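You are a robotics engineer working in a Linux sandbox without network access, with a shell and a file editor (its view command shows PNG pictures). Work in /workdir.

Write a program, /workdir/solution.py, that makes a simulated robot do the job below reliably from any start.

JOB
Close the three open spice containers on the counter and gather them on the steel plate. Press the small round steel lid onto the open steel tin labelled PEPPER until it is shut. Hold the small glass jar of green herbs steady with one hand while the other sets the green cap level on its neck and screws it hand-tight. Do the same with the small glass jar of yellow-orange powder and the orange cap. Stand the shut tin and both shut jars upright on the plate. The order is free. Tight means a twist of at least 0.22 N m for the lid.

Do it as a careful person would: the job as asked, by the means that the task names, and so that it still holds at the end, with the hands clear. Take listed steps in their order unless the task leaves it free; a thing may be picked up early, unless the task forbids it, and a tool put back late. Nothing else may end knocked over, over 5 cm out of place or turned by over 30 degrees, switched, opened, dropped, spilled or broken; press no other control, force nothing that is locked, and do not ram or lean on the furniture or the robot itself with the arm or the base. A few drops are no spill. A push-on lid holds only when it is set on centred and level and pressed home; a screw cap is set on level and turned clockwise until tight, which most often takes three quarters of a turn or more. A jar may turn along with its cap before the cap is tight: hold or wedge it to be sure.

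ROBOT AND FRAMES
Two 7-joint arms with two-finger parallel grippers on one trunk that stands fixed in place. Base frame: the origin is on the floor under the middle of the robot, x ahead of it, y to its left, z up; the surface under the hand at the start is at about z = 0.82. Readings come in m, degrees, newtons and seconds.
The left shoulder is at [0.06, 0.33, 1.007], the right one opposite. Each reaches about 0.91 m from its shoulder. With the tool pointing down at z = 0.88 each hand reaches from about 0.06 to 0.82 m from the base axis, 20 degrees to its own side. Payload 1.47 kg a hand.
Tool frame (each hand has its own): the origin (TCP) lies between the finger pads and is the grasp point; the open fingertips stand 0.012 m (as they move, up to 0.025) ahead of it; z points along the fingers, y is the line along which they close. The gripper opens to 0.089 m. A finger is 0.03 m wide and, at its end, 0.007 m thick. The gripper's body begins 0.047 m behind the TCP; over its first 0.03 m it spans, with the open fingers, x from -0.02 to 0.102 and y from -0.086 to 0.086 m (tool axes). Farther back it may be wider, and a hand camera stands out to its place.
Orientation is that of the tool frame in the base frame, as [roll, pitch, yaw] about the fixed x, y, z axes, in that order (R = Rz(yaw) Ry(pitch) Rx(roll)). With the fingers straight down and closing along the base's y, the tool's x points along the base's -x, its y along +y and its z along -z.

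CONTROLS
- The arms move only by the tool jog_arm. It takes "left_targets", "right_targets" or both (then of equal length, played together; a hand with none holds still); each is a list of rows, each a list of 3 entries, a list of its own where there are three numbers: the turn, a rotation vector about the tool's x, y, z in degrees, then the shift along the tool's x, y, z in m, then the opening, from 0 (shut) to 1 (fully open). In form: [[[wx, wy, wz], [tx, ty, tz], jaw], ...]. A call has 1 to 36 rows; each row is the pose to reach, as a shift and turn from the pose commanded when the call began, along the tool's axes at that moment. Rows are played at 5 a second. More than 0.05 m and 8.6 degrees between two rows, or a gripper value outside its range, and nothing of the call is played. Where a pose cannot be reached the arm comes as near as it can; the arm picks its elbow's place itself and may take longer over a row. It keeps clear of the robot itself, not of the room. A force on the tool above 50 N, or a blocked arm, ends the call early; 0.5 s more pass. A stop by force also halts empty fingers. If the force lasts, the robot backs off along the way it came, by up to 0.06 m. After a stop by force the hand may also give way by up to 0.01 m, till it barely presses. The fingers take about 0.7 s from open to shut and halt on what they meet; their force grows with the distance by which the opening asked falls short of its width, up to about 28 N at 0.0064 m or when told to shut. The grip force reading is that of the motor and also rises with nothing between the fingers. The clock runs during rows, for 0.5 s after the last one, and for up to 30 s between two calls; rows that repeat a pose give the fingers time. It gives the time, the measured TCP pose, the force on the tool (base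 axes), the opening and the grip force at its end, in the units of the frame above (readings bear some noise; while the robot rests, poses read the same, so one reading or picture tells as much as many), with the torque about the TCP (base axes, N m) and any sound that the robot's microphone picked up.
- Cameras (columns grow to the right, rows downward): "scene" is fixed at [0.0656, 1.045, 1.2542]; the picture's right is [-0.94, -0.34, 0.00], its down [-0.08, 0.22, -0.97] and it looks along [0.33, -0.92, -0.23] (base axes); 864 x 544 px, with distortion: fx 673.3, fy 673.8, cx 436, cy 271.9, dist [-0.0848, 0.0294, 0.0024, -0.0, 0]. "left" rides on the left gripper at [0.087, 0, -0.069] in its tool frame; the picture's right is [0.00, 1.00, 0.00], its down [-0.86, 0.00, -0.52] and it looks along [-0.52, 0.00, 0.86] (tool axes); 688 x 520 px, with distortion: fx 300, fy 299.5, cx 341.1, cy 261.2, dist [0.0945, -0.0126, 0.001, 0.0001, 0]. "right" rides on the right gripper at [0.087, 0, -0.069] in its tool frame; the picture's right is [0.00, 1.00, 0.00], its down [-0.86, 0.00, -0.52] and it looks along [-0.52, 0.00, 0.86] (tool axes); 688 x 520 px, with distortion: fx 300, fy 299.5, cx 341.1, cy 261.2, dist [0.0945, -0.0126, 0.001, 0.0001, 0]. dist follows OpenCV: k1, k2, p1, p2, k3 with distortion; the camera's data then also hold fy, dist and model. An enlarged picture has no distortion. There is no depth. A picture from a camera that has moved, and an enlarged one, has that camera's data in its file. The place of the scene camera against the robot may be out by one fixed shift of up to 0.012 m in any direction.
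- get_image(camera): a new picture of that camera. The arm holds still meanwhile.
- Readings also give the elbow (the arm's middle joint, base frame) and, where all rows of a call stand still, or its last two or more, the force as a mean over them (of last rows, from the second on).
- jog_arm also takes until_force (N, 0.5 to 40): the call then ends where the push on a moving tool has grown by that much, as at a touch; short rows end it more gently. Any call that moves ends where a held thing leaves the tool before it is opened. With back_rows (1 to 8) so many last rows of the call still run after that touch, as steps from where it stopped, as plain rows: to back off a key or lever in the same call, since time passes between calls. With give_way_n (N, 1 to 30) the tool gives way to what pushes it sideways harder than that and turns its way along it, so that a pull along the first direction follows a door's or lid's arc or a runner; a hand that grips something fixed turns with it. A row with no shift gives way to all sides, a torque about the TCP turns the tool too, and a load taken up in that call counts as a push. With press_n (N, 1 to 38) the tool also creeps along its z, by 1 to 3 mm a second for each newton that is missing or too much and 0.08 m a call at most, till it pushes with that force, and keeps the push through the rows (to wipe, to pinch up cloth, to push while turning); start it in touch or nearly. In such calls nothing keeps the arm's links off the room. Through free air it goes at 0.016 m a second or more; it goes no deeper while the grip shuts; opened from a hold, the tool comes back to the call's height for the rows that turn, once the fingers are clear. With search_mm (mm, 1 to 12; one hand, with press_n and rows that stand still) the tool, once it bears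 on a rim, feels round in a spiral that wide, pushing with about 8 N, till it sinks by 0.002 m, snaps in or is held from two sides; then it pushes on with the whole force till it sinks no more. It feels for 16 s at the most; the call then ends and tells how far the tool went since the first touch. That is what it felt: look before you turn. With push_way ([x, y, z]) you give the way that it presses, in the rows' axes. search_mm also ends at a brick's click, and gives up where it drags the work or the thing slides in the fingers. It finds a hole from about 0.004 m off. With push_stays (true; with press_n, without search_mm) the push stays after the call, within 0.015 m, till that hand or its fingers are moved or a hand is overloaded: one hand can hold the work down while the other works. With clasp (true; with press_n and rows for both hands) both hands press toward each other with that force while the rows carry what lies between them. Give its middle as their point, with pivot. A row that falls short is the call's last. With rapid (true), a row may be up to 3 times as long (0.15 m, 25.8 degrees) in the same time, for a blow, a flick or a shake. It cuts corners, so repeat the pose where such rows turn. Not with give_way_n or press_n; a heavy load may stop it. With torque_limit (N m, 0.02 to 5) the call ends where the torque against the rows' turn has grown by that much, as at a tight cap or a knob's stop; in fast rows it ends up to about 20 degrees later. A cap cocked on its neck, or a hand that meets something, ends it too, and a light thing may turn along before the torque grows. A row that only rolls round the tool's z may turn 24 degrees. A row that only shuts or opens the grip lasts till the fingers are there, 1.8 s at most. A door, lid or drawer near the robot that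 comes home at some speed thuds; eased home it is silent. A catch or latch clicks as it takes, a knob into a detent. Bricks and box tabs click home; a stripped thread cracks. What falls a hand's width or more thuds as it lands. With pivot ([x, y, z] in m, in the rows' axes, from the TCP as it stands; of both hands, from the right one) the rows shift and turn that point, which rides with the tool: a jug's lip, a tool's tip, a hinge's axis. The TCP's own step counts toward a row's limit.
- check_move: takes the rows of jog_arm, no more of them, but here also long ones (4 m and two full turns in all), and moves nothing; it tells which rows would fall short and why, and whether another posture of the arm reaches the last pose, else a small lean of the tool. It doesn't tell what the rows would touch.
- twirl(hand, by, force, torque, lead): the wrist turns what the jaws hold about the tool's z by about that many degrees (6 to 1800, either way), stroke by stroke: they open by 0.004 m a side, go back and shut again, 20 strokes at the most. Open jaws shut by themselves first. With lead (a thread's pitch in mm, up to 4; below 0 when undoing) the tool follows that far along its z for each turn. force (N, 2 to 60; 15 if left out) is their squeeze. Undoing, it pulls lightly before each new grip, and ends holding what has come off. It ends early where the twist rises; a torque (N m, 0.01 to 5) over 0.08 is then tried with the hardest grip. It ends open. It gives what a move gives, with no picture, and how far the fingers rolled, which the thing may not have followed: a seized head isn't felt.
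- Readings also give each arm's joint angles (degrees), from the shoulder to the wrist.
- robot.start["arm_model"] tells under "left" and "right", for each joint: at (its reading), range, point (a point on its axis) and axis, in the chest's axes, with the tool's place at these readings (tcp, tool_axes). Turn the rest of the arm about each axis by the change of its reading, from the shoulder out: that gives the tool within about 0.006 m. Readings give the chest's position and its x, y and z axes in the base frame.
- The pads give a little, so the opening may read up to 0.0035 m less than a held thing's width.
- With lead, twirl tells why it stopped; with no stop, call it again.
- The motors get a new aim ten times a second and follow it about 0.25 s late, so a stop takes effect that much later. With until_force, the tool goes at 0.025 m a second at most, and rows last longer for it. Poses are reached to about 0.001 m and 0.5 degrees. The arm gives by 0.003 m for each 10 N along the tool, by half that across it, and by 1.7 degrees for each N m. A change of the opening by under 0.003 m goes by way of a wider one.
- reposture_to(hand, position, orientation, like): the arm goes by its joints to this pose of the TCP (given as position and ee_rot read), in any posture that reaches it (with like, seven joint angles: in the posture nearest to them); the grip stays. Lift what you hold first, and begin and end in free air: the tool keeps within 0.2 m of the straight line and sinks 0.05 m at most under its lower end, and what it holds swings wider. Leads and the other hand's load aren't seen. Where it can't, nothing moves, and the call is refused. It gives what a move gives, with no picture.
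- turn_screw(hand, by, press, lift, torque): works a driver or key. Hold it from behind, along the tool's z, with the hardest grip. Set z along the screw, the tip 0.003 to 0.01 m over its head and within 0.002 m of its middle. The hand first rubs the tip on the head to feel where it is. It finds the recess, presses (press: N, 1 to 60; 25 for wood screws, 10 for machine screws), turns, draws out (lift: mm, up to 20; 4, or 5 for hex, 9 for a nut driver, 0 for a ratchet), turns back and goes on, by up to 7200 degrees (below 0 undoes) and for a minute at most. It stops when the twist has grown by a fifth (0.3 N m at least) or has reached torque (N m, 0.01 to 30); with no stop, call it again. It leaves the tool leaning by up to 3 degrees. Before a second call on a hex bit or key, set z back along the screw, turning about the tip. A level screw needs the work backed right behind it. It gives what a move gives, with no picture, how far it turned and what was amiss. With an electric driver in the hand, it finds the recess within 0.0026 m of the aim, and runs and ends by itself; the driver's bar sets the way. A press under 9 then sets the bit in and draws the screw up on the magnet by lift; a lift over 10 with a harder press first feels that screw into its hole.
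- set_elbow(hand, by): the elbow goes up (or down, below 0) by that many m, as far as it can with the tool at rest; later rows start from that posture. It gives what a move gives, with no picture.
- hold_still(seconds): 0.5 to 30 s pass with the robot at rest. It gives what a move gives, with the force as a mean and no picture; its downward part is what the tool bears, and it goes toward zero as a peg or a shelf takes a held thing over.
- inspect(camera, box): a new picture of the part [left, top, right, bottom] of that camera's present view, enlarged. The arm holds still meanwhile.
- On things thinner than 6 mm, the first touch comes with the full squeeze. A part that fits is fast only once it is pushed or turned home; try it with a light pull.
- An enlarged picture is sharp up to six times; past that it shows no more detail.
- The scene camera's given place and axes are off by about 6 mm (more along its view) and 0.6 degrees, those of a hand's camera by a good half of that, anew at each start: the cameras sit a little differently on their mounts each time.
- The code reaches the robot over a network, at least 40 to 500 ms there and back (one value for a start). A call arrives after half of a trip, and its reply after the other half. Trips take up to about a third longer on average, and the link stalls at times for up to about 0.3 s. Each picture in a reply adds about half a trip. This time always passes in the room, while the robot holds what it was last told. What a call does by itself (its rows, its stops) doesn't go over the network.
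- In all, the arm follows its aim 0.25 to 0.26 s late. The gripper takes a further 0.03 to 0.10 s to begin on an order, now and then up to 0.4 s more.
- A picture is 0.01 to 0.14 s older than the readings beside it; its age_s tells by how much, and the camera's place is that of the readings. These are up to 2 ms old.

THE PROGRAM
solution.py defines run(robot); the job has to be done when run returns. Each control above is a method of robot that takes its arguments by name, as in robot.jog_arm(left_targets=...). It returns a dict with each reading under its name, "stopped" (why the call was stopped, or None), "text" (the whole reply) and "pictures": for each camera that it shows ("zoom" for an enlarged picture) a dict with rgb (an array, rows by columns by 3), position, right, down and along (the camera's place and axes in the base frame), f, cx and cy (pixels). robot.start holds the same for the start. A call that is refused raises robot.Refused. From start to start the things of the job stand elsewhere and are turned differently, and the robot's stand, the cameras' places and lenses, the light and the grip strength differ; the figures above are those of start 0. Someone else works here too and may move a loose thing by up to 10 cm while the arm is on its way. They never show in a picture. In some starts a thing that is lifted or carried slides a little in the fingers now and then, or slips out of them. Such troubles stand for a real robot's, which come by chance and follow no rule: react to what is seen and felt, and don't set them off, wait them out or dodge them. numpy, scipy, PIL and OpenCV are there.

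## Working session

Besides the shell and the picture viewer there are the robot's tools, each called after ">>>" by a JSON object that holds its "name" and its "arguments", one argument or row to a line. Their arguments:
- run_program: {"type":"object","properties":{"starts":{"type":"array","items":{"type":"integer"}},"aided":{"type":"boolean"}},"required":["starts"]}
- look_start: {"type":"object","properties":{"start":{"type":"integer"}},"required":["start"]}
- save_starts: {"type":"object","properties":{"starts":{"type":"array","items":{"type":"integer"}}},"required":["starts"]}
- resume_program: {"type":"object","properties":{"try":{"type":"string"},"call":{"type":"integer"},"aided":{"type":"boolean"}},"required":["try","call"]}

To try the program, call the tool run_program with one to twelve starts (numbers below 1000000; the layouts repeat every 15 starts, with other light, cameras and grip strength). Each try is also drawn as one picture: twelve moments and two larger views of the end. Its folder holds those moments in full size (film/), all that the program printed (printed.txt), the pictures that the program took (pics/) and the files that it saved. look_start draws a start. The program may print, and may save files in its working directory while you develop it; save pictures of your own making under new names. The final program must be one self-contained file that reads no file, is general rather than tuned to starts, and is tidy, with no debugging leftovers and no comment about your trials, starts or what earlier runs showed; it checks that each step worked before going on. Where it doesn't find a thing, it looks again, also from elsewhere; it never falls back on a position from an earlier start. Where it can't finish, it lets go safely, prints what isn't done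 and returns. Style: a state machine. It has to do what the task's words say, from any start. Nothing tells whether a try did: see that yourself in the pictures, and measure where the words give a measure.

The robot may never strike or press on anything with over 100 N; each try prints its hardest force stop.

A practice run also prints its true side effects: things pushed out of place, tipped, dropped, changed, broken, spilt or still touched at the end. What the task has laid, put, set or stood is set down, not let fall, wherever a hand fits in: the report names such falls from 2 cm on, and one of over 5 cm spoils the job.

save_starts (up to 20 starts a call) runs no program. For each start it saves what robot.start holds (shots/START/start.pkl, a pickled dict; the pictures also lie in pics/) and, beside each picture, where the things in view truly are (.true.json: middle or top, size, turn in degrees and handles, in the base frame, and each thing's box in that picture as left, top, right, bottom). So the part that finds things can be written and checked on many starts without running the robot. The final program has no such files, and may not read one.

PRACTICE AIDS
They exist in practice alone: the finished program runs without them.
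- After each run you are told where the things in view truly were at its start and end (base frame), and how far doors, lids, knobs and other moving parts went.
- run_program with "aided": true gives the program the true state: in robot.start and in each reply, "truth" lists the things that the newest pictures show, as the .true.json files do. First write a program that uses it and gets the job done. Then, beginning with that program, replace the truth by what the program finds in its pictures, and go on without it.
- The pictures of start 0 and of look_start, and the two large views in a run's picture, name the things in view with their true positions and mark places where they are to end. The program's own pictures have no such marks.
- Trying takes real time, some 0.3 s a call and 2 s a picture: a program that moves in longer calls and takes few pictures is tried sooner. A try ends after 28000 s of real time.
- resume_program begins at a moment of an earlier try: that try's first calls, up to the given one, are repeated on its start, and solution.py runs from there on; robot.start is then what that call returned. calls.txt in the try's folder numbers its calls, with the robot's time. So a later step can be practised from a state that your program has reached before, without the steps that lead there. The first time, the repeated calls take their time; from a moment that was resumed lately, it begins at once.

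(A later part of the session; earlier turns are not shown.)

```bash
cd /workdir; ls; ls dev; cat dev/build.sh; wc -l dev/p*.py solution.py
```

```text
__pycache__
dev
pics
runs
shots
solution.py
start0
build.sh
core.py
data.py
e1.py
e2.py
e3.py
e4.py
e5.py
e6.py
e7.py
ed.py
ends.py
final_a.py
fuzz.py
hooks.py
kin.py
layouts.pkl
lib0.py
logs.py
mkx5.py
mont.py
old2_p1.py
old2_p2.py
old2_p2b.py
old2_p3.py
old2_p4.py
old_p1.py
old_p2.py
old_p2b.py
p1_motion.py
p2_vision.py
p2b_survey.py
p3_plan.py
p4_job.py
plans1.py
plans2.py
plans3.py
plans4.py
probe.py
t_cal.py
t_cover.py
t_face.py
t_fit.py
t_held.py
t_lidw.py
t_like.py
t_loc.py
t_over.py
t_over2.py
t_place.py
t_plan.py
t_plate.py
t_rand.py
t_rev.py
t_rev2.py
t_seam.py
t_tip.py
t_top.py
t_wide.py
t_wide2.py
tour.py
tr.sh
v1.py
v2.py
wide.py
x1.py
x2.py
x3.py
x4.py
x5_head.py
x6.py
#!/bin/bash
cd /workdir/dev
cat p1_motion.py p2_vision.py p2b_survey.py p3_plan.py p4_job.py > core.py
if [ "$1" = final ]; then cp core.py ../solution.py; else cat core.py hooks.py > ../solution.py; fi
python -m py_compile ../solution.py && python -m pyflakes core.py 2>/dev/null; wc -l ../solution.py
   236 dev/p1_motion.py
   204 dev/p2_vision.py
    90 dev/p2b_survey.py
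   407 dev/p3_plan.py
   614 dev/p4_job.py
    13 dev/plans1.py
     9 dev/plans2.py
    12 dev/plans3.py
    11 dev/plans4.py
     8 dev/probe.py
  1551 solution.py
  3155 total
```

```bash
cd /workdir/dev; cat p4_job.py
```

```text
# ---------------------------------------------------------------- the job

VANTAGES = ((0.46, 0.19, 1.20, 0.0), (0.46, 0.38, 1.18, -10.0), (0.54, 0.13, 1.12, -15.0), (0.36, 0.15, 1.22, 20.0))
PARKING = (0.36, 0.50, 1.15, 15.0)              # x, y, z and azimuth of the left hand; the right one mirrors them
SURVEY_DIP = 65.0
CAMERA = np.array([0.087, 0.0, -0.069])
CAMERA_AXES = np.array([[0.0, 1.0, 0.0], [-0.8564, 0.0, -0.5163], [-0.5163, 0.0, 0.8564]]).T
LEAST_LIKENESS = 0.36
HOOK_DIP = 82.0
THREAD_PITCH = 0.004
TIGHT, TIGHT_ENOUGH = 0.33, 0.25                # twist aimed for, and the least that will do where the grip slips first
MOST_SETBACKS, MOST_TROUBLES = 12, 24           # with one container, and in all


class State(Enum):
    SURVEY = auto()
    CALIBRATE = auto()
    CHOOSE = auto()
    MAKE_ROOM = auto()
    TAKE_OFF = auto()
    FIND_TOPPLED = auto()
    TURN_OVER = auto()
    GAUGE = auto()
    SIGHT = auto()
    FETCH = auto()
    SET_LID = auto()
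    PRESS = auto()
    HOLD = auto()
    SET_CAP = auto()
    SCREW = auto()
    GATHER = auto()
    REVIEW = auto()
    RECOVER = auto()
    DONE = auto()


class Job:
    """The state machine. Each state is the method of its name, which gives the next state or raises Trouble."""

    def __init__(self, robot):
        self.link = Link(robot)
        self.arms = {side: Arm(self.link, side) for side in SHOULDER}
        self.layout = Layout()
        self.containers = [self.layout[name] for name in COVERS]
        self.first_views = [WideView(robot.start["pictures"][side]) for side in SHOULDER]
        self.container = self.cover = None      # the ones being worked on
        self.worker = None                      # the arm that fits them together
        self.work_azimuth = None                # of that hand when it sets the cover on
        self.hold_azimuth = None                # of the left hand when it holds a jar
        self.troubles = 0

    def run(self):
        state = State.SURVEY
        while state is not State.DONE:
            try:
                state = getattr(self, state.name.lower())()
            except Trouble as trouble:
                print(f"{state.name}: {trouble}")
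                self.troubles += 1
                if self.container:
                    self.container.setbacks += 1
                state = State.RECOVER if self.troubles <= MOST_TROUBLES + 2 else State.DONE
        self.report()

    def report(self):
        for container in self.containers:
            if not container.shut:
                print(f"Not done: the {container.name} is not shut.")
            if not self.layout.on_plate(container):
                print(f"Not done: the {container.name} is not on the plate.")

    # ------------------------------------------------------------ states

    def survey(self):
        """Find every thing in wide views, from more places if one doesn't show."""
        views, self.first_views = self.first_views, []
        for vantage in VANTAGES:
            for arm in self.arms.values():
                self.stand_by(arm, vantage, SURVEY_DIP)
            views += [self.wide_view(arm) for arm in self.arms.values()]
            if self.identify(views):
                break
        for thing in self.layout.apart:
            if thing.xy is None:
                raise Trouble(f"cannot see the {thing.name}")
        if self.layout.area is None:
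            places = [thing.xy for thing in self.layout.apart]
            self.layout.area = np.min(places, 0), np.max(places, 0)
        return State.CALIBRATE

    def calibrate(self):
        """Learn how each hand's camera sits, from two looks at one thing with the hand turned in between."""
        for side, arm in self.arms.items():
            if arm.mount is not None:
                continue
            thing = min(map(self.layout.cover_for, self.containers), key=lambda cover: distance(cover.xy, SHOULDER[side]))
            self.make_way(arm)
            shots = []
            for roll in (60.0, -60.0):
                self.locate(arm, thing, radial(side, thing.xy) + roll)
                shots.append((self.close_picture(arm, thing), arm.axes, thing.xy))
            mount = np.zeros(3)
            for _ in range(2):
                (first, first_rise, _), (second, second_rise, _) = (
                    fit_resting(View(picture, axes @ mount), thing.shape, at(xy, thing.floor)) for picture, axes, xy in shots)
                mount[:2] += np.linalg.solve((shots[0][1] - shots[1][1])[:2, :2], second - first)
                mount[2] += (first_rise + second_rise) / 2
            if np.abs(mount[:2]).max() > 0.011:
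                raise Trouble(f"the {thing.name} moved between two looks")
            arm.mount = mount
        return State.CHOOSE

    def choose(self):
        """Pick the next step. A container that gives trouble waits till the others have had their turn."""
        pending = [container for container in self.containers
                   if not self.layout.gathered(container) and container.setbacks < MOST_SETBACKS]
        if not pending:
            self.container = None
            return State.REVIEW
        self.container = container = min(pending, key=lambda thing: (thing.setbacks // 4, thing is not self.container))
        self.cover = cover = self.layout.cover_for(container)
        for thing in (container, cover):
            if thing.lost:
                raise Trouble(f"cannot see the {thing.name}")
        if container.toppled:
            return State.FIND_TOPPLED
        if not container.cover and cover.perched:
            return State.TAKE_OFF
        if self.layout.hindrances(container):
            return State.MAKE_ROOM
        if container.shut:
            return State.GATHER
        if cover.upturned or cover.lying is not None:
            return State.TURN_OVER
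        self.worker = self.arms[self.layout.closing_side(container)[1]]
        self.make_way(self.worker)
        if container.name == "tin":
            return State.PRESS if container.cover else State.GAUGE
        return State.SIGHT

    def make_room(self):
        """Move the container, its cover or a thing in the way, so that the work on the container becomes possible."""
        thing, place = self.layout.helpful_move(self.container)
        if thing is None:
            raise Trouble(f"there is no room to work on the {self.container.name}")
        self.shift(thing, at(place, COUNTER))
        self.container.setbacks += 1
        return State.CHOOSE

    def take_off(self):
        """Put a cover that lies loose on top of its container back on the counter."""
        for place in self.layout.free_places(self.cover):
            if self.layout.carry(self.cover, at(place, COUNTER)):
                self.shift(self.cover, at(place, COUNTER))
                return State.SURVEY
        raise Trouble(f"neither hand can take the {self.cover.name} off")

    def find_toppled(self):
        """See from close by how a jar lies that has fallen over."""
        jar = self.container
        arm = self.arms[min(SHOULDER, key=lambda side: distance(jar.xy, SHOULDER[side]))]
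        self.make_way(arm)
        self.locate(arm, jar, radial(arm.side, jar.xy))
        return State.TURN_OVER

    def turn_over(self):
        """Right a toppled jar, or a cover on its side or upside down, by quarter turns at a place with room for them."""
        thing = self.container if self.container.toppled else self.cover
        side, place = self.layout.tipping_place(thing)
        if side is None:
            raise Trouble(f"there is no room to turn the {thing.name} over")
        arm = self.arms[side]
        self.make_way(arm)
        self.approach(arm, thing)
        self.pick(arm, thing)
        self.transport(arm, place, radial(side, place))
        self.set_down(arm, at(place, COUNTER))
        if thing.upturned:
            self.quarter_turn(arm, thing, flat=True)
        self.quarter_turn(arm, thing, flat=False)
        thing.upturned, thing.lying = False, None
        arm.fly(at(place, TRAVEL_HEIGHT), arm.azimuth)
        return State.SURVEY

    def gauge(self):
        """Measure the tin from close by, and feel how its flat sides stand."""
        tin, arm = self.container, self.worker
        self.approach(arm, tin)
        self.reach_down(arm, at(tin.xy, tin.floor + tin.grip))
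        self.work_azimuth = self.feel_flats(arm, tin)
        return State.FETCH

    def sight(self):
        """Measure the jar from close by, and settle from which side it will be held."""
        jar, arm = self.container, self.worker
        arm.set_opening(jar.opening)
        self.locate(arm, jar, stroke(jar.xy, self.layout.hold(jar))[0])
        self.hold_azimuth = self.layout.hold(jar)
        if self.hold_azimuth is None:
            return State.CHOOSE
        self.work_azimuth = stroke(jar.xy, self.hold_azimuth)[0]
        if not jar.cover:
            return State.FETCH
        self.reach_down(arm, at(jar.xy, jar.face[1] + jar.cover.grip + 0.003), self.work_azimuth)
        return State.HOLD

    def fetch(self):
        """Pick up the container's lid or cap, if it lies the right way up, and take it over the container."""
        container, cover, arm = self.container, self.cover, self.worker
        self.approach(arm, cover)
        if cover.upturned or cover.lying is not None:
            return State.CHOOSE
        self.pick(arm, cover)
        self.transport(arm, container.xy, self.work_azimuth)
        return State.SET_LID if container.name == "tin" else State.HOLD

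    def set_lid(self):
        """Set the lid on the tin, flat side to flat side. It is a close fit: its back edge is hooked over the rim and
        drawn snug, and then it is levelled; where it jams, it is twisted a little for the next try."""
        tin, arm, flats = self.container, self.worker, self.work_azimuth

        def position(middle, back_edge, azimuth, dip):
            return at(middle, back_edge + tin.radius * math.cos(math.radians(dip))) - tool_axes(azimuth, dip) @ arm.load_foot

        middle, draw = tin.xy - 0.008 * heading(flats), 0.012
        hooked = position(middle, tin.top, flats, HOOK_DIP)
        arm.go(hooked + 0.012 * UP, dip=HOOK_DIP, step=0.02, rest=1)
        if not arm.lower(hooked[2] - 0.02, force=2.0, step=0.002):
            raise Trouble("the lid did not meet the tin")
        back_edge = tin.top + arm.aim[2] - hooked[2] + 0.0025
        for azimuth in flats + np.array([0.0, 0.0, 2.5, -2.5, 5.0, -5.0]):
            middle = middle + draw * heading(azimuth)
            arm.move(position(middle, back_edge, azimuth, HOOK_DIP), azimuth, HOOK_DIP, step=0.002, turn=3.0)
            level = position(middle + 0.002 * heading(azimuth), back_edge, azimuth, DOWN)
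            arm.move(level, dip=DOWN, turn=1.0, until_force=3.0)
            on = (arm.dip > DOWN - 1.5 and arm.lower(level[2] - 0.014, force=3.0, step=0.002)
                  and arm.aim[2] < level[2] - 0.0035)
            self.check_load(arm)
            middle, draw = arm.load_place[:2], 0.002
            if on:
                tin.cover, tin.xy, arm.load = self.cover, middle, None
                arm.set_opening(FULL_OPENING)
                return State.PRESS
        raise Trouble("the lid does not go onto the tin")

    def press(self):
        """Press the lid home with the fingertips."""
        tin, arm = self.container, self.worker
        self.approach(arm, tin)
        arm.set_opening(0.027)
        home = tin.top + tip_length(0.027)
        arm.go(at(tin.xy, arm.aim[2]))
        arm.go(at(tin.xy, home + 0.015))
        if not arm.lower(home - 0.004, step=0.002):
            raise Trouble("the fingertips did not meet the lid")
        for force in (20.0, 30.0):
            if not self.link.heard("snap"):
                arm.move(press_n=force, rest=6)
        tin.shut = self.link.heard("snap") or arm.position[2] < home + 0.003
        if not tin.shut:
            tin.lose_cover()
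            raise Trouble("the lid did not go home")
        arm.rise()
        return State.CHOOSE

    def hold(self):
        """Take hold of the jar from the side with the left hand, while the right one waits just over it."""
        jar, holder, azimuth = self.container, self.arms["left"], self.hold_azimuth
        holder.set_opening(FULL_OPENING)
        holder.repose(hold_position(jar.xy, azimuth, HOLD_RUN + 0.03) + 0.12 * UP, azimuth, HOLD_DIP, level_posture(jar.xy))
        self.check_place(holder, jar, 0.025)
        holder.go(hold_position(jar.xy, azimuth, HOLD_RUN), step=0.02, until_force=6.0)
        holder.go(hold_position(jar.xy, azimuth), step=0.02, until_force=4.0)
        if not jar.fills(holder.set_opening(0.0)):
            raise Trouble(f"the left hand has no hold of the {jar.name}")
        return State.SCREW if jar.cover else State.SET_CAP

    def set_cap(self):
        """Set the cap level on the held jar's neck, feeling for the fit if it lands on the rim."""
        jar, cap, arm = self.container, self.cover, self.worker
        self.check_load(arm)
        seated = at(jar.xy, jar.floor + cap.shape.seat + 0.003) - arm.aim_axes @ arm.load_foot
        arm.go(seated + 0.024 * UP, rest=1)
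        on = arm.lower(seated[2] - 0.012, force=2.5, step=0.002)
        if on and arm.position[2] > seated[2] + 0.003:
            rim = arm.position[2]
            on = "sank" in (arm.move(press_n=8.0, search_mm=5.0, rest=3)["stopped"] or "") or arm.position[2] < rim - 0.007
        self.check_load(arm)
        if not on:
            raise Trouble(f"the {cap.name} did not go onto the {jar.name}")
        jar.cover, cap.turned, arm.load = cap, 0.0, None
        return State.SCREW

    def screw(self):
        """Turn the cap clockwise, stroke by stroke, until both wrists feel it tight."""
        jar, cap, arm = self.container, self.cover, self.worker
        first, last = stroke(jar.xy, self.hold_azimuth)
        lowest = jar.face[1] + cap.grip
        position, twists, tight = at(jar.xy, lowest + 0.0025), [0.0], False
        while not tight:
            arm.set_opening(jar.opening)
            arm.go(position, first, rest=1)
            azimuth, idle, fresh = first, self.twist(), cap.turned == 0.0
            if not cap.fills(arm.set_opening(0.0)) or cap.turned > 600.0:
                jar.lose_cover()
                raise Trouble(f"the {cap.name} is not on its thread")
            while not tight and azimuth > (last - 10.0 if twists[-1] > 0.1 else last):
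                step = 4.0 if twists[-1] > 0.08 else min(12.0, max(azimuth - last, 4.0))
                azimuth, cap.turned = azimuth - step, cap.turned + step
                position[2] = max(position[2] - THREAD_PITCH * step / 360.0, lowest)
                arm.move(position, azimuth, turn=12.0, rest=2)
                twists.append(self.twist() - idle)
                tight = (min(twists[-2:]) > TIGHT
                         or (len(twists) > 6 and min(np.median(twists[-6:]), *twists[-2:]) > TIGHT_ENOUGH))
< truncated lines 317-320 >
...")
        jar.shut = True
        arm.set_opening(jar.opening)
        self.withdraw()
        return State.CHOOSE

    def gather(self):
        """Stand the shut container on the plate."""
        self.look_at_plate()
        self.shift(self.container, self.layout.slot(self.container))
        return State.SURVEY

    def review(self):
        """Look at the plate and at each container on it, and take the hands away."""
        gathered = [container for container in self.containers if self.layout.gathered(container)]
        self.look_at_plate()
        for container in gathered:
            if not self.layout.gathered(container):
                raise Trouble(f"the {container.name} is not on the plate's floor")
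        self.stand_by(self.arms["left"], PARKING)
        return State.DONE

    def recover(self):
        """Put down what is carried, let go, get the hands clear, and begin again from what can be seen."""
        for arm in self.arms.values():
            arm.resync()
            if arm.load and arm.set_opening(0.0) < EMPTY:
                arm.load.strayed = True
                self.unload(arm)
        self.withdraw()
        for arm in self.arms.values():
            if arm.load:
                self.put_aside(arm)
        for arm in self.arms.values():
            self.stand_by(arm, PARKING)
        return State.SURVEY if self.troubles <= MOST_TROUBLES else State.DONE

    # ------------------------------------------------------------ looking and feeling

    def shift_of(self, arm):
        return 0.0 if arm.mount is None else arm.axes @ arm.mount

    def wide_view(self, arm):
        return WideView(self.link.call("get_image", camera=arm.side)["pictures"][arm.side], self.shift_of(arm))

    def identify(self, views):
        """Update the places of the things from wide views; tells whether all that should show do.

        A thing that doesn't show is taken to be where it was, until a close look has missed it there.
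        """
        found, complete = [], True
        for thing in self.layout.apart:
            options = [(*sighting, True) for sighting in self.layout.sightings(thing, views, found)]
            if thing.xy is not None:
                options.append((LEAST_LIKENESS + 0.09, thing.xy, thing.floor, thing.lying, thing.floor == PLATE_FLOOR))
            options = [(score - thing.doubt(xy), xy, *more) for score, xy, *more in options]
            score, xy, floor, lying, seen = max(options, key=lambda option: option[0], default=(0.0, None, None, None, False))
            thing.lost = score < LEAST_LIKENESS
            complete = complete and seen and not thing.lost
            if not thing.lost:
                self.layout.place(thing, xy, floor)
                thing.lying = lying
                found.append(thing)
        return complete

    def zoom(self, arm, point, half):
        """An enlarged picture of what lies within about `half` of a point."""
        local = CAMERA_AXES.T @ (arm.axes.T @ (point - arm.position) - CAMERA)
        middle = np.array([343.0, 260.0]) + 300.0 * local[:2] / local[2]
        span = 300.0 * half / local[2] * np.array([1.32, 1.0])
        box = np.clip([middle - span, middle + span], 0, (688, 520)).astype(int)
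        return self.link.call("inspect", camera=arm.side, box=box.ravel().tolist())["pictures"]["zoom"]

    def close_picture(self, arm, thing):
        return self.zoom(arm, at(thing.xy, thing.top), 1.5 * thing.radius + 0.013)

    def locate(self, arm, thing, azimuth, dip=DOWN):
        """Measure a thing's place from close by; gives the view."""
        for _ in range(3):
            arm.fly(look_position(thing, thing.xy, azimuth, dip), azimuth, dip)
            view, expected = View(self.close_picture(arm, thing), self.shift_of(arm)), thing.xy
            if not self.layout.measure(thing, view):
                break
            if distance(thing.xy, expected) < 0.012:
                return view
        thing.misses.append(thing.xy)
        raise Trouble(f"the {thing.name} is not where it was seen")

    def look_at_plate(self):
        """Measure the places of the plate and of the containers on it."""
        plate, arm = self.layout["plate"], self.arms["left"]
        self.make_way(arm)
        view = self.locate(arm, plate, radial("left", plate.xy), LEANING)
        for container in self.containers:
            if container.floor == PLATE_FLOOR and not self.layout.measure(container, view):
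                if container.strayed:
                    container.misses.append(container.xy)
                container.strayed = True
                raise Trouble(f"the {container.name} is not where it was put")

    def check_place(self, arm, thing, tolerance):
        """See with the camera of a hand that has come near a thing that it has stayed in its place."""
        name, foot = thing.face
        found = [(score, distance(xy, thing.xy)) for score, xy in candidates([self.wide_view(arm)], name, foot)]
        here = max((score for score, off in found if off <= tolerance), default=0.0)
        if here < 0.15 or any(score > here + 0.08 for score, off in found if off < 0.115):
            raise Trouble(f"the {thing.name} is not where it was seen")

    def check_load(self, arm):
        if not arm.load.fills(arm.read("gripper_width")):
            raise Trouble(f"the {arm.load.name} has slipped")

    def feel_flats(self, arm, thing):
        """Gauge the width of the tin or lid between the fingers from five sides; gives the azimuth at which it is least."""
        azimuths, widths = arm.azimuth + FACET * np.linspace(0.4, -0.4, 5), []
        for azimuth in azimuths:
            arm.go(azimuth=azimuth, rest=1)
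            widths.append(arm.set_opening(0.0))
            arm.set_opening(thing.opening)
            if not thing.fills(widths[-1]):
                thing.misses.append(thing.xy)
                raise Trouble(f"the {thing.name} is not between the fingers")
        guesses = azimuths.mean() + FACET * np.linspace(-0.5, 0.5, 121)[:, None]
        to_corner = FACET / 2 - np.abs(nearest_flats(guesses, azimuths) - azimuths)
        return guesses[np.std(widths - thing.width * np.cos(np.radians(to_corner)), axis=1).argmin(), 0]

    def twist(self):
        """The twist between the two hands about the vertical."""
        return (self.arms["right"].read("ft_torque")[2] - self.arms["left"].read("ft_torque")[2]) / 2

    # ------------------------------------------------------------ handling

    def stand_by(self, arm, pose, dip=DOWN):
        """Bring an empty hand to a pose high over its own side, in the arm's usual posture."""
        x, y, z, azimuth = np.array(pose) * (1.0, OUTWARD[arm.side], 1.0, OUTWARD[arm.side])
        if np.linalg.norm(arm.aim - (x, y, z)) > 0.01:
            if arm.aim[2] < TRAVEL_HEIGHT + 0.04:
                arm.move(at(arm.aim, TRAVEL_HEIGHT + 0.05))
            arm.opening = FULL_OPENING
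            arm.repose(np.array([x, y, z]), azimuth, dip, upright_posture(arm.side, (x, y)))
            arm.set_opening(FULL_OPENING)

    def make_way(self, arm):
        self.stand_by(self.arms["left" if arm.side == "right" else "right"], PARKING)

    def withdraw(self):
        """Open the empty hands and take them away, a level one backward first. A held cover is only lifted a little."""
        for arm in reversed(self.arms.values()):
            if arm.dip < 45.0:
                arm.set_opening(FULL_OPENING)
                arm.move(arm.aim - HOLD_RUN * arm.aim_axes[:, 2], step=0.02)
                arm.move(arm.aim - 0.03 * arm.aim_axes[:, 2] + 0.12 * UP)
                self.stand_by(arm, PARKING)
            elif not arm.load:
                if arm.read("gripper_width") > EMPTY:
                    arm.set_opening(max(arm.opening, arm.read("gripper_width") + 0.016))
                arm.move(at(arm.aim, max(arm.aim[2], TRAVEL_HEIGHT)), step=0.03)
            elif arm.load not in self.containers:
                arm.move(arm.aim + 0.025 * UP, step=0.01)

    def grip_azimuth(self, arm, thing, dip=DOWN):
        grip = self.layout.grip(arm.side, thing, dip=dip)
        if not grip:
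            raise Trouble(f"there is no room for the hand at the {thing.name}")
        return grip[1]

    def approach(self, arm, thing, dip=DOWN):
        """Look at a thing from close by, with the hand opened and turned to grip it."""
        arm.set_opening(thing.opening)
        self.locate(arm, thing, self.grip_azimuth(arm, thing, dip), dip)

    def reach_down(self, arm, position, azimuth=None):
        """Take the open hand over a place and down to it; a touch on the way is trouble."""
        arm.go(at(position, arm.aim[2]), azimuth)
        if arm.aim[2] > COUNTER + 0.14:
            arm.go(at(position, COUNTER + 0.14))
        arm.go(position, step=0.005, until_force=4.0)

    def pick(self, arm, thing):
        """Grip the thing that a hand has approached."""
        foot = at(thing.xy, thing.floor)
        self.reach_down(arm, foot + thing.grip * UP, None if thing.lying is None else self.grip_azimuth(arm, thing))
        if thing.name == "lid" and not thing.perched:
            arm.go(azimuth=self.feel_flats(arm, thing), rest=1)
        if not thing.fills(arm.set_opening(0.0)):
            raise Trouble(f"the {thing.name} is not between the fingers")
        arm.load, arm.load_foot = thing, arm.axes.T @ (foot - arm.position) * (1.0, 0.0, 1.0)

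    def carry_to(self, arm, position, azimuth=None, **options):
        arm.go(position, azimuth, step=0.02, **options)
        self.check_load(arm)

    def transport(self, arm, xy, azimuth):
        """Take what a hand grips over a place, as low as the way allows.

        It may slide in the fingers, and must not be dragged then. So over the bare counter it goes in rising hops, with a dip
        in between that tells whether it hangs lower than it did; and a container that is lifted higher stops at a touch.
        """
        thing, hopped = arm.load, False
        for pose, lift in self.layout.way(thing, Carry(arm.side, arm.dip, arm.azimuth, arm.unwound(xy, azimuth)), xy):
            lowest, highest = self.layout.floor_at(arm.aim) + thing.grip + np.array(HOP)
            if (hopped or not lift) and arm.aim[2] > lowest and arm.lower(lowest, force=3.0):
                raise Trouble(f"the {thing.name} has slid down in the fingers")
            first, last = [COUNTER + thing.grip + lift] * 2 if lift else (lowest, highest)
            if arm.aim[2] < first - 0.001:
                self.carry_to(arm, at(arm.aim, first))
            guard = {"until_force": 3.5} if lift and thing in self.containers else {}
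            self.carry_to(arm, at(pose, last), pose[2], **guard)
            hopped = not lift

    def shift(self, thing, foot):
        """Carry a thing to where its foot is at this place."""
        carry = self.layout.carry(thing, foot)
        if not carry:
            raise Trouble(f"neither hand can carry the {thing.name}")
        arm = self.arms[carry.side]
        self.make_way(arm)
        self.approach(arm, thing, carry.dip)
        self.pick(arm, thing)
        self.transport(arm, foot, carry.last)
        if foot[2] == PLATE_FLOOR:
            self.check_place(arm, self.layout["plate"], 0.011)
        self.set_down(arm, foot)
        arm.rise()

    def set_down(self, arm, foot):
        """Lower what a hand carries until it stands, and let go of it."""
        position = foot - arm.aim_axes @ arm.load_foot
        arm.go(at(position, arm.aim[2]), step=0.02)
        touched = arm.lower(position[2] - 0.014, force=3.0, step=0.003)
        self.check_load(arm)
        if not touched or arm.position[2] > position[2] + 0.022:
            raise Trouble(f"the {arm.load.name} found no footing")
        arm.load.strayed = False
        self.let_go(arm)

    def unload(self, arm):
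        """Note that what a hand carried now rests under it."""
        thing, xy = arm.load, arm.load_place[:2]
        thing.xy, thing.floor, arm.load = xy, self.layout.floor_at(xy), None
        if thing.lying is not None:
            thing.lying = arm.azimuth

    def let_go(self, arm):
        opening = arm.load.opening
        self.unload(arm)
        arm.set_opening(opening)

    def put_aside(self, arm):
        """Set what a hand carries down on a free part of the counter, or else where it is.

        It may hang lower than it did, and may yet fall, so it goes slowly and only as high as its grip calls for.
        A cover that comes to rest at its container's height is fitted after all, and has brought the container along.
        """
        thing, dip = arm.load, DOWN if arm.dip > (DOWN + LEANING) / 2 else LEANING
        thing.xy, thing.floor, thing.strayed = arm.load_place[:2], COUNTER, True
        base = COUNTER + thing.grip + (0.004 if thing.fills(arm.read("gripper_width")) else 0.034)
        stays = self.layout.is_free(thing, thing.xy, 0.004) and self.layout.grip(arm.side, thing, dip=dip)
        for xy in [] if stays else self.layout.free_places(thing):
            grip = self.layout.grip(arm.side, thing, at(xy, COUNTER), dip)
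            if grip:
                for pose, lift in self.layout.way(thing, Carry(arm.side, dip, arm.azimuth, arm.unwound(xy, grip[1])), xy):
                    arm.move(at(arm.aim, max(arm.aim[2], base + max(lift, thing.shape.slide))), step=0.01)
                    arm.move(at(pose, arm.aim[2]), pose[2], dip, step=0.005)
                break
        arm.lower(COUNTER + thing.grip - 0.014, force=3.0)
        for container in self.containers:
            if self.layout.cover_for(container) is thing and abs(arm.load_place[2] - COUNTER - thing.shape.seat) < 0.01:
                container.cover, arm.load = thing, container
        self.let_go(arm)
        arm.move(at(arm.aim, TRAVEL_HEIGHT), step=0.03)

    def quarter_turn(self, arm, thing, flat):
        """Tip the thing between the open fingers back by a quarter turn: from flat onto its side, or from its side flat."""
        heights, tips = (thing.length / 2, 0.49 * thing.width), tip_length(thing.width)
        before, after = heights if flat else heights[::-1]
        middle = np.array([0.006, 0.0, tips] if flat else [-0.008, 0.0, tips - 0.004])
        clear, (steep, shallow) = max(0.06, math.hypot(*heights) + 0.01), TIPPING_DIPS

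        def position(height, dip):
            return at(thing.xy, COUNTER + height) - tool_axes(arm.azimuth, dip) @ middle

        arm.go(position(clear, arm.dip))
        arm.go(position(clear, steep), dip=steep)
        arm.go(position(before, steep), step=0.004, until_force=4.0)
        if not thing.fills(arm.set_opening(0.0)):
            raise Trouble(f"the {thing.name} is not between the fingers")
        arm.go(position(clear, steep), step=0.01)
        arm.go(position(clear, shallow), dip=shallow)
        arm.lower(position(after - 0.006, shallow)[2], force=2.5, step=0.002)
        arm.set_opening(thing.opening)


def run(robot):
    Job(robot).run()
```

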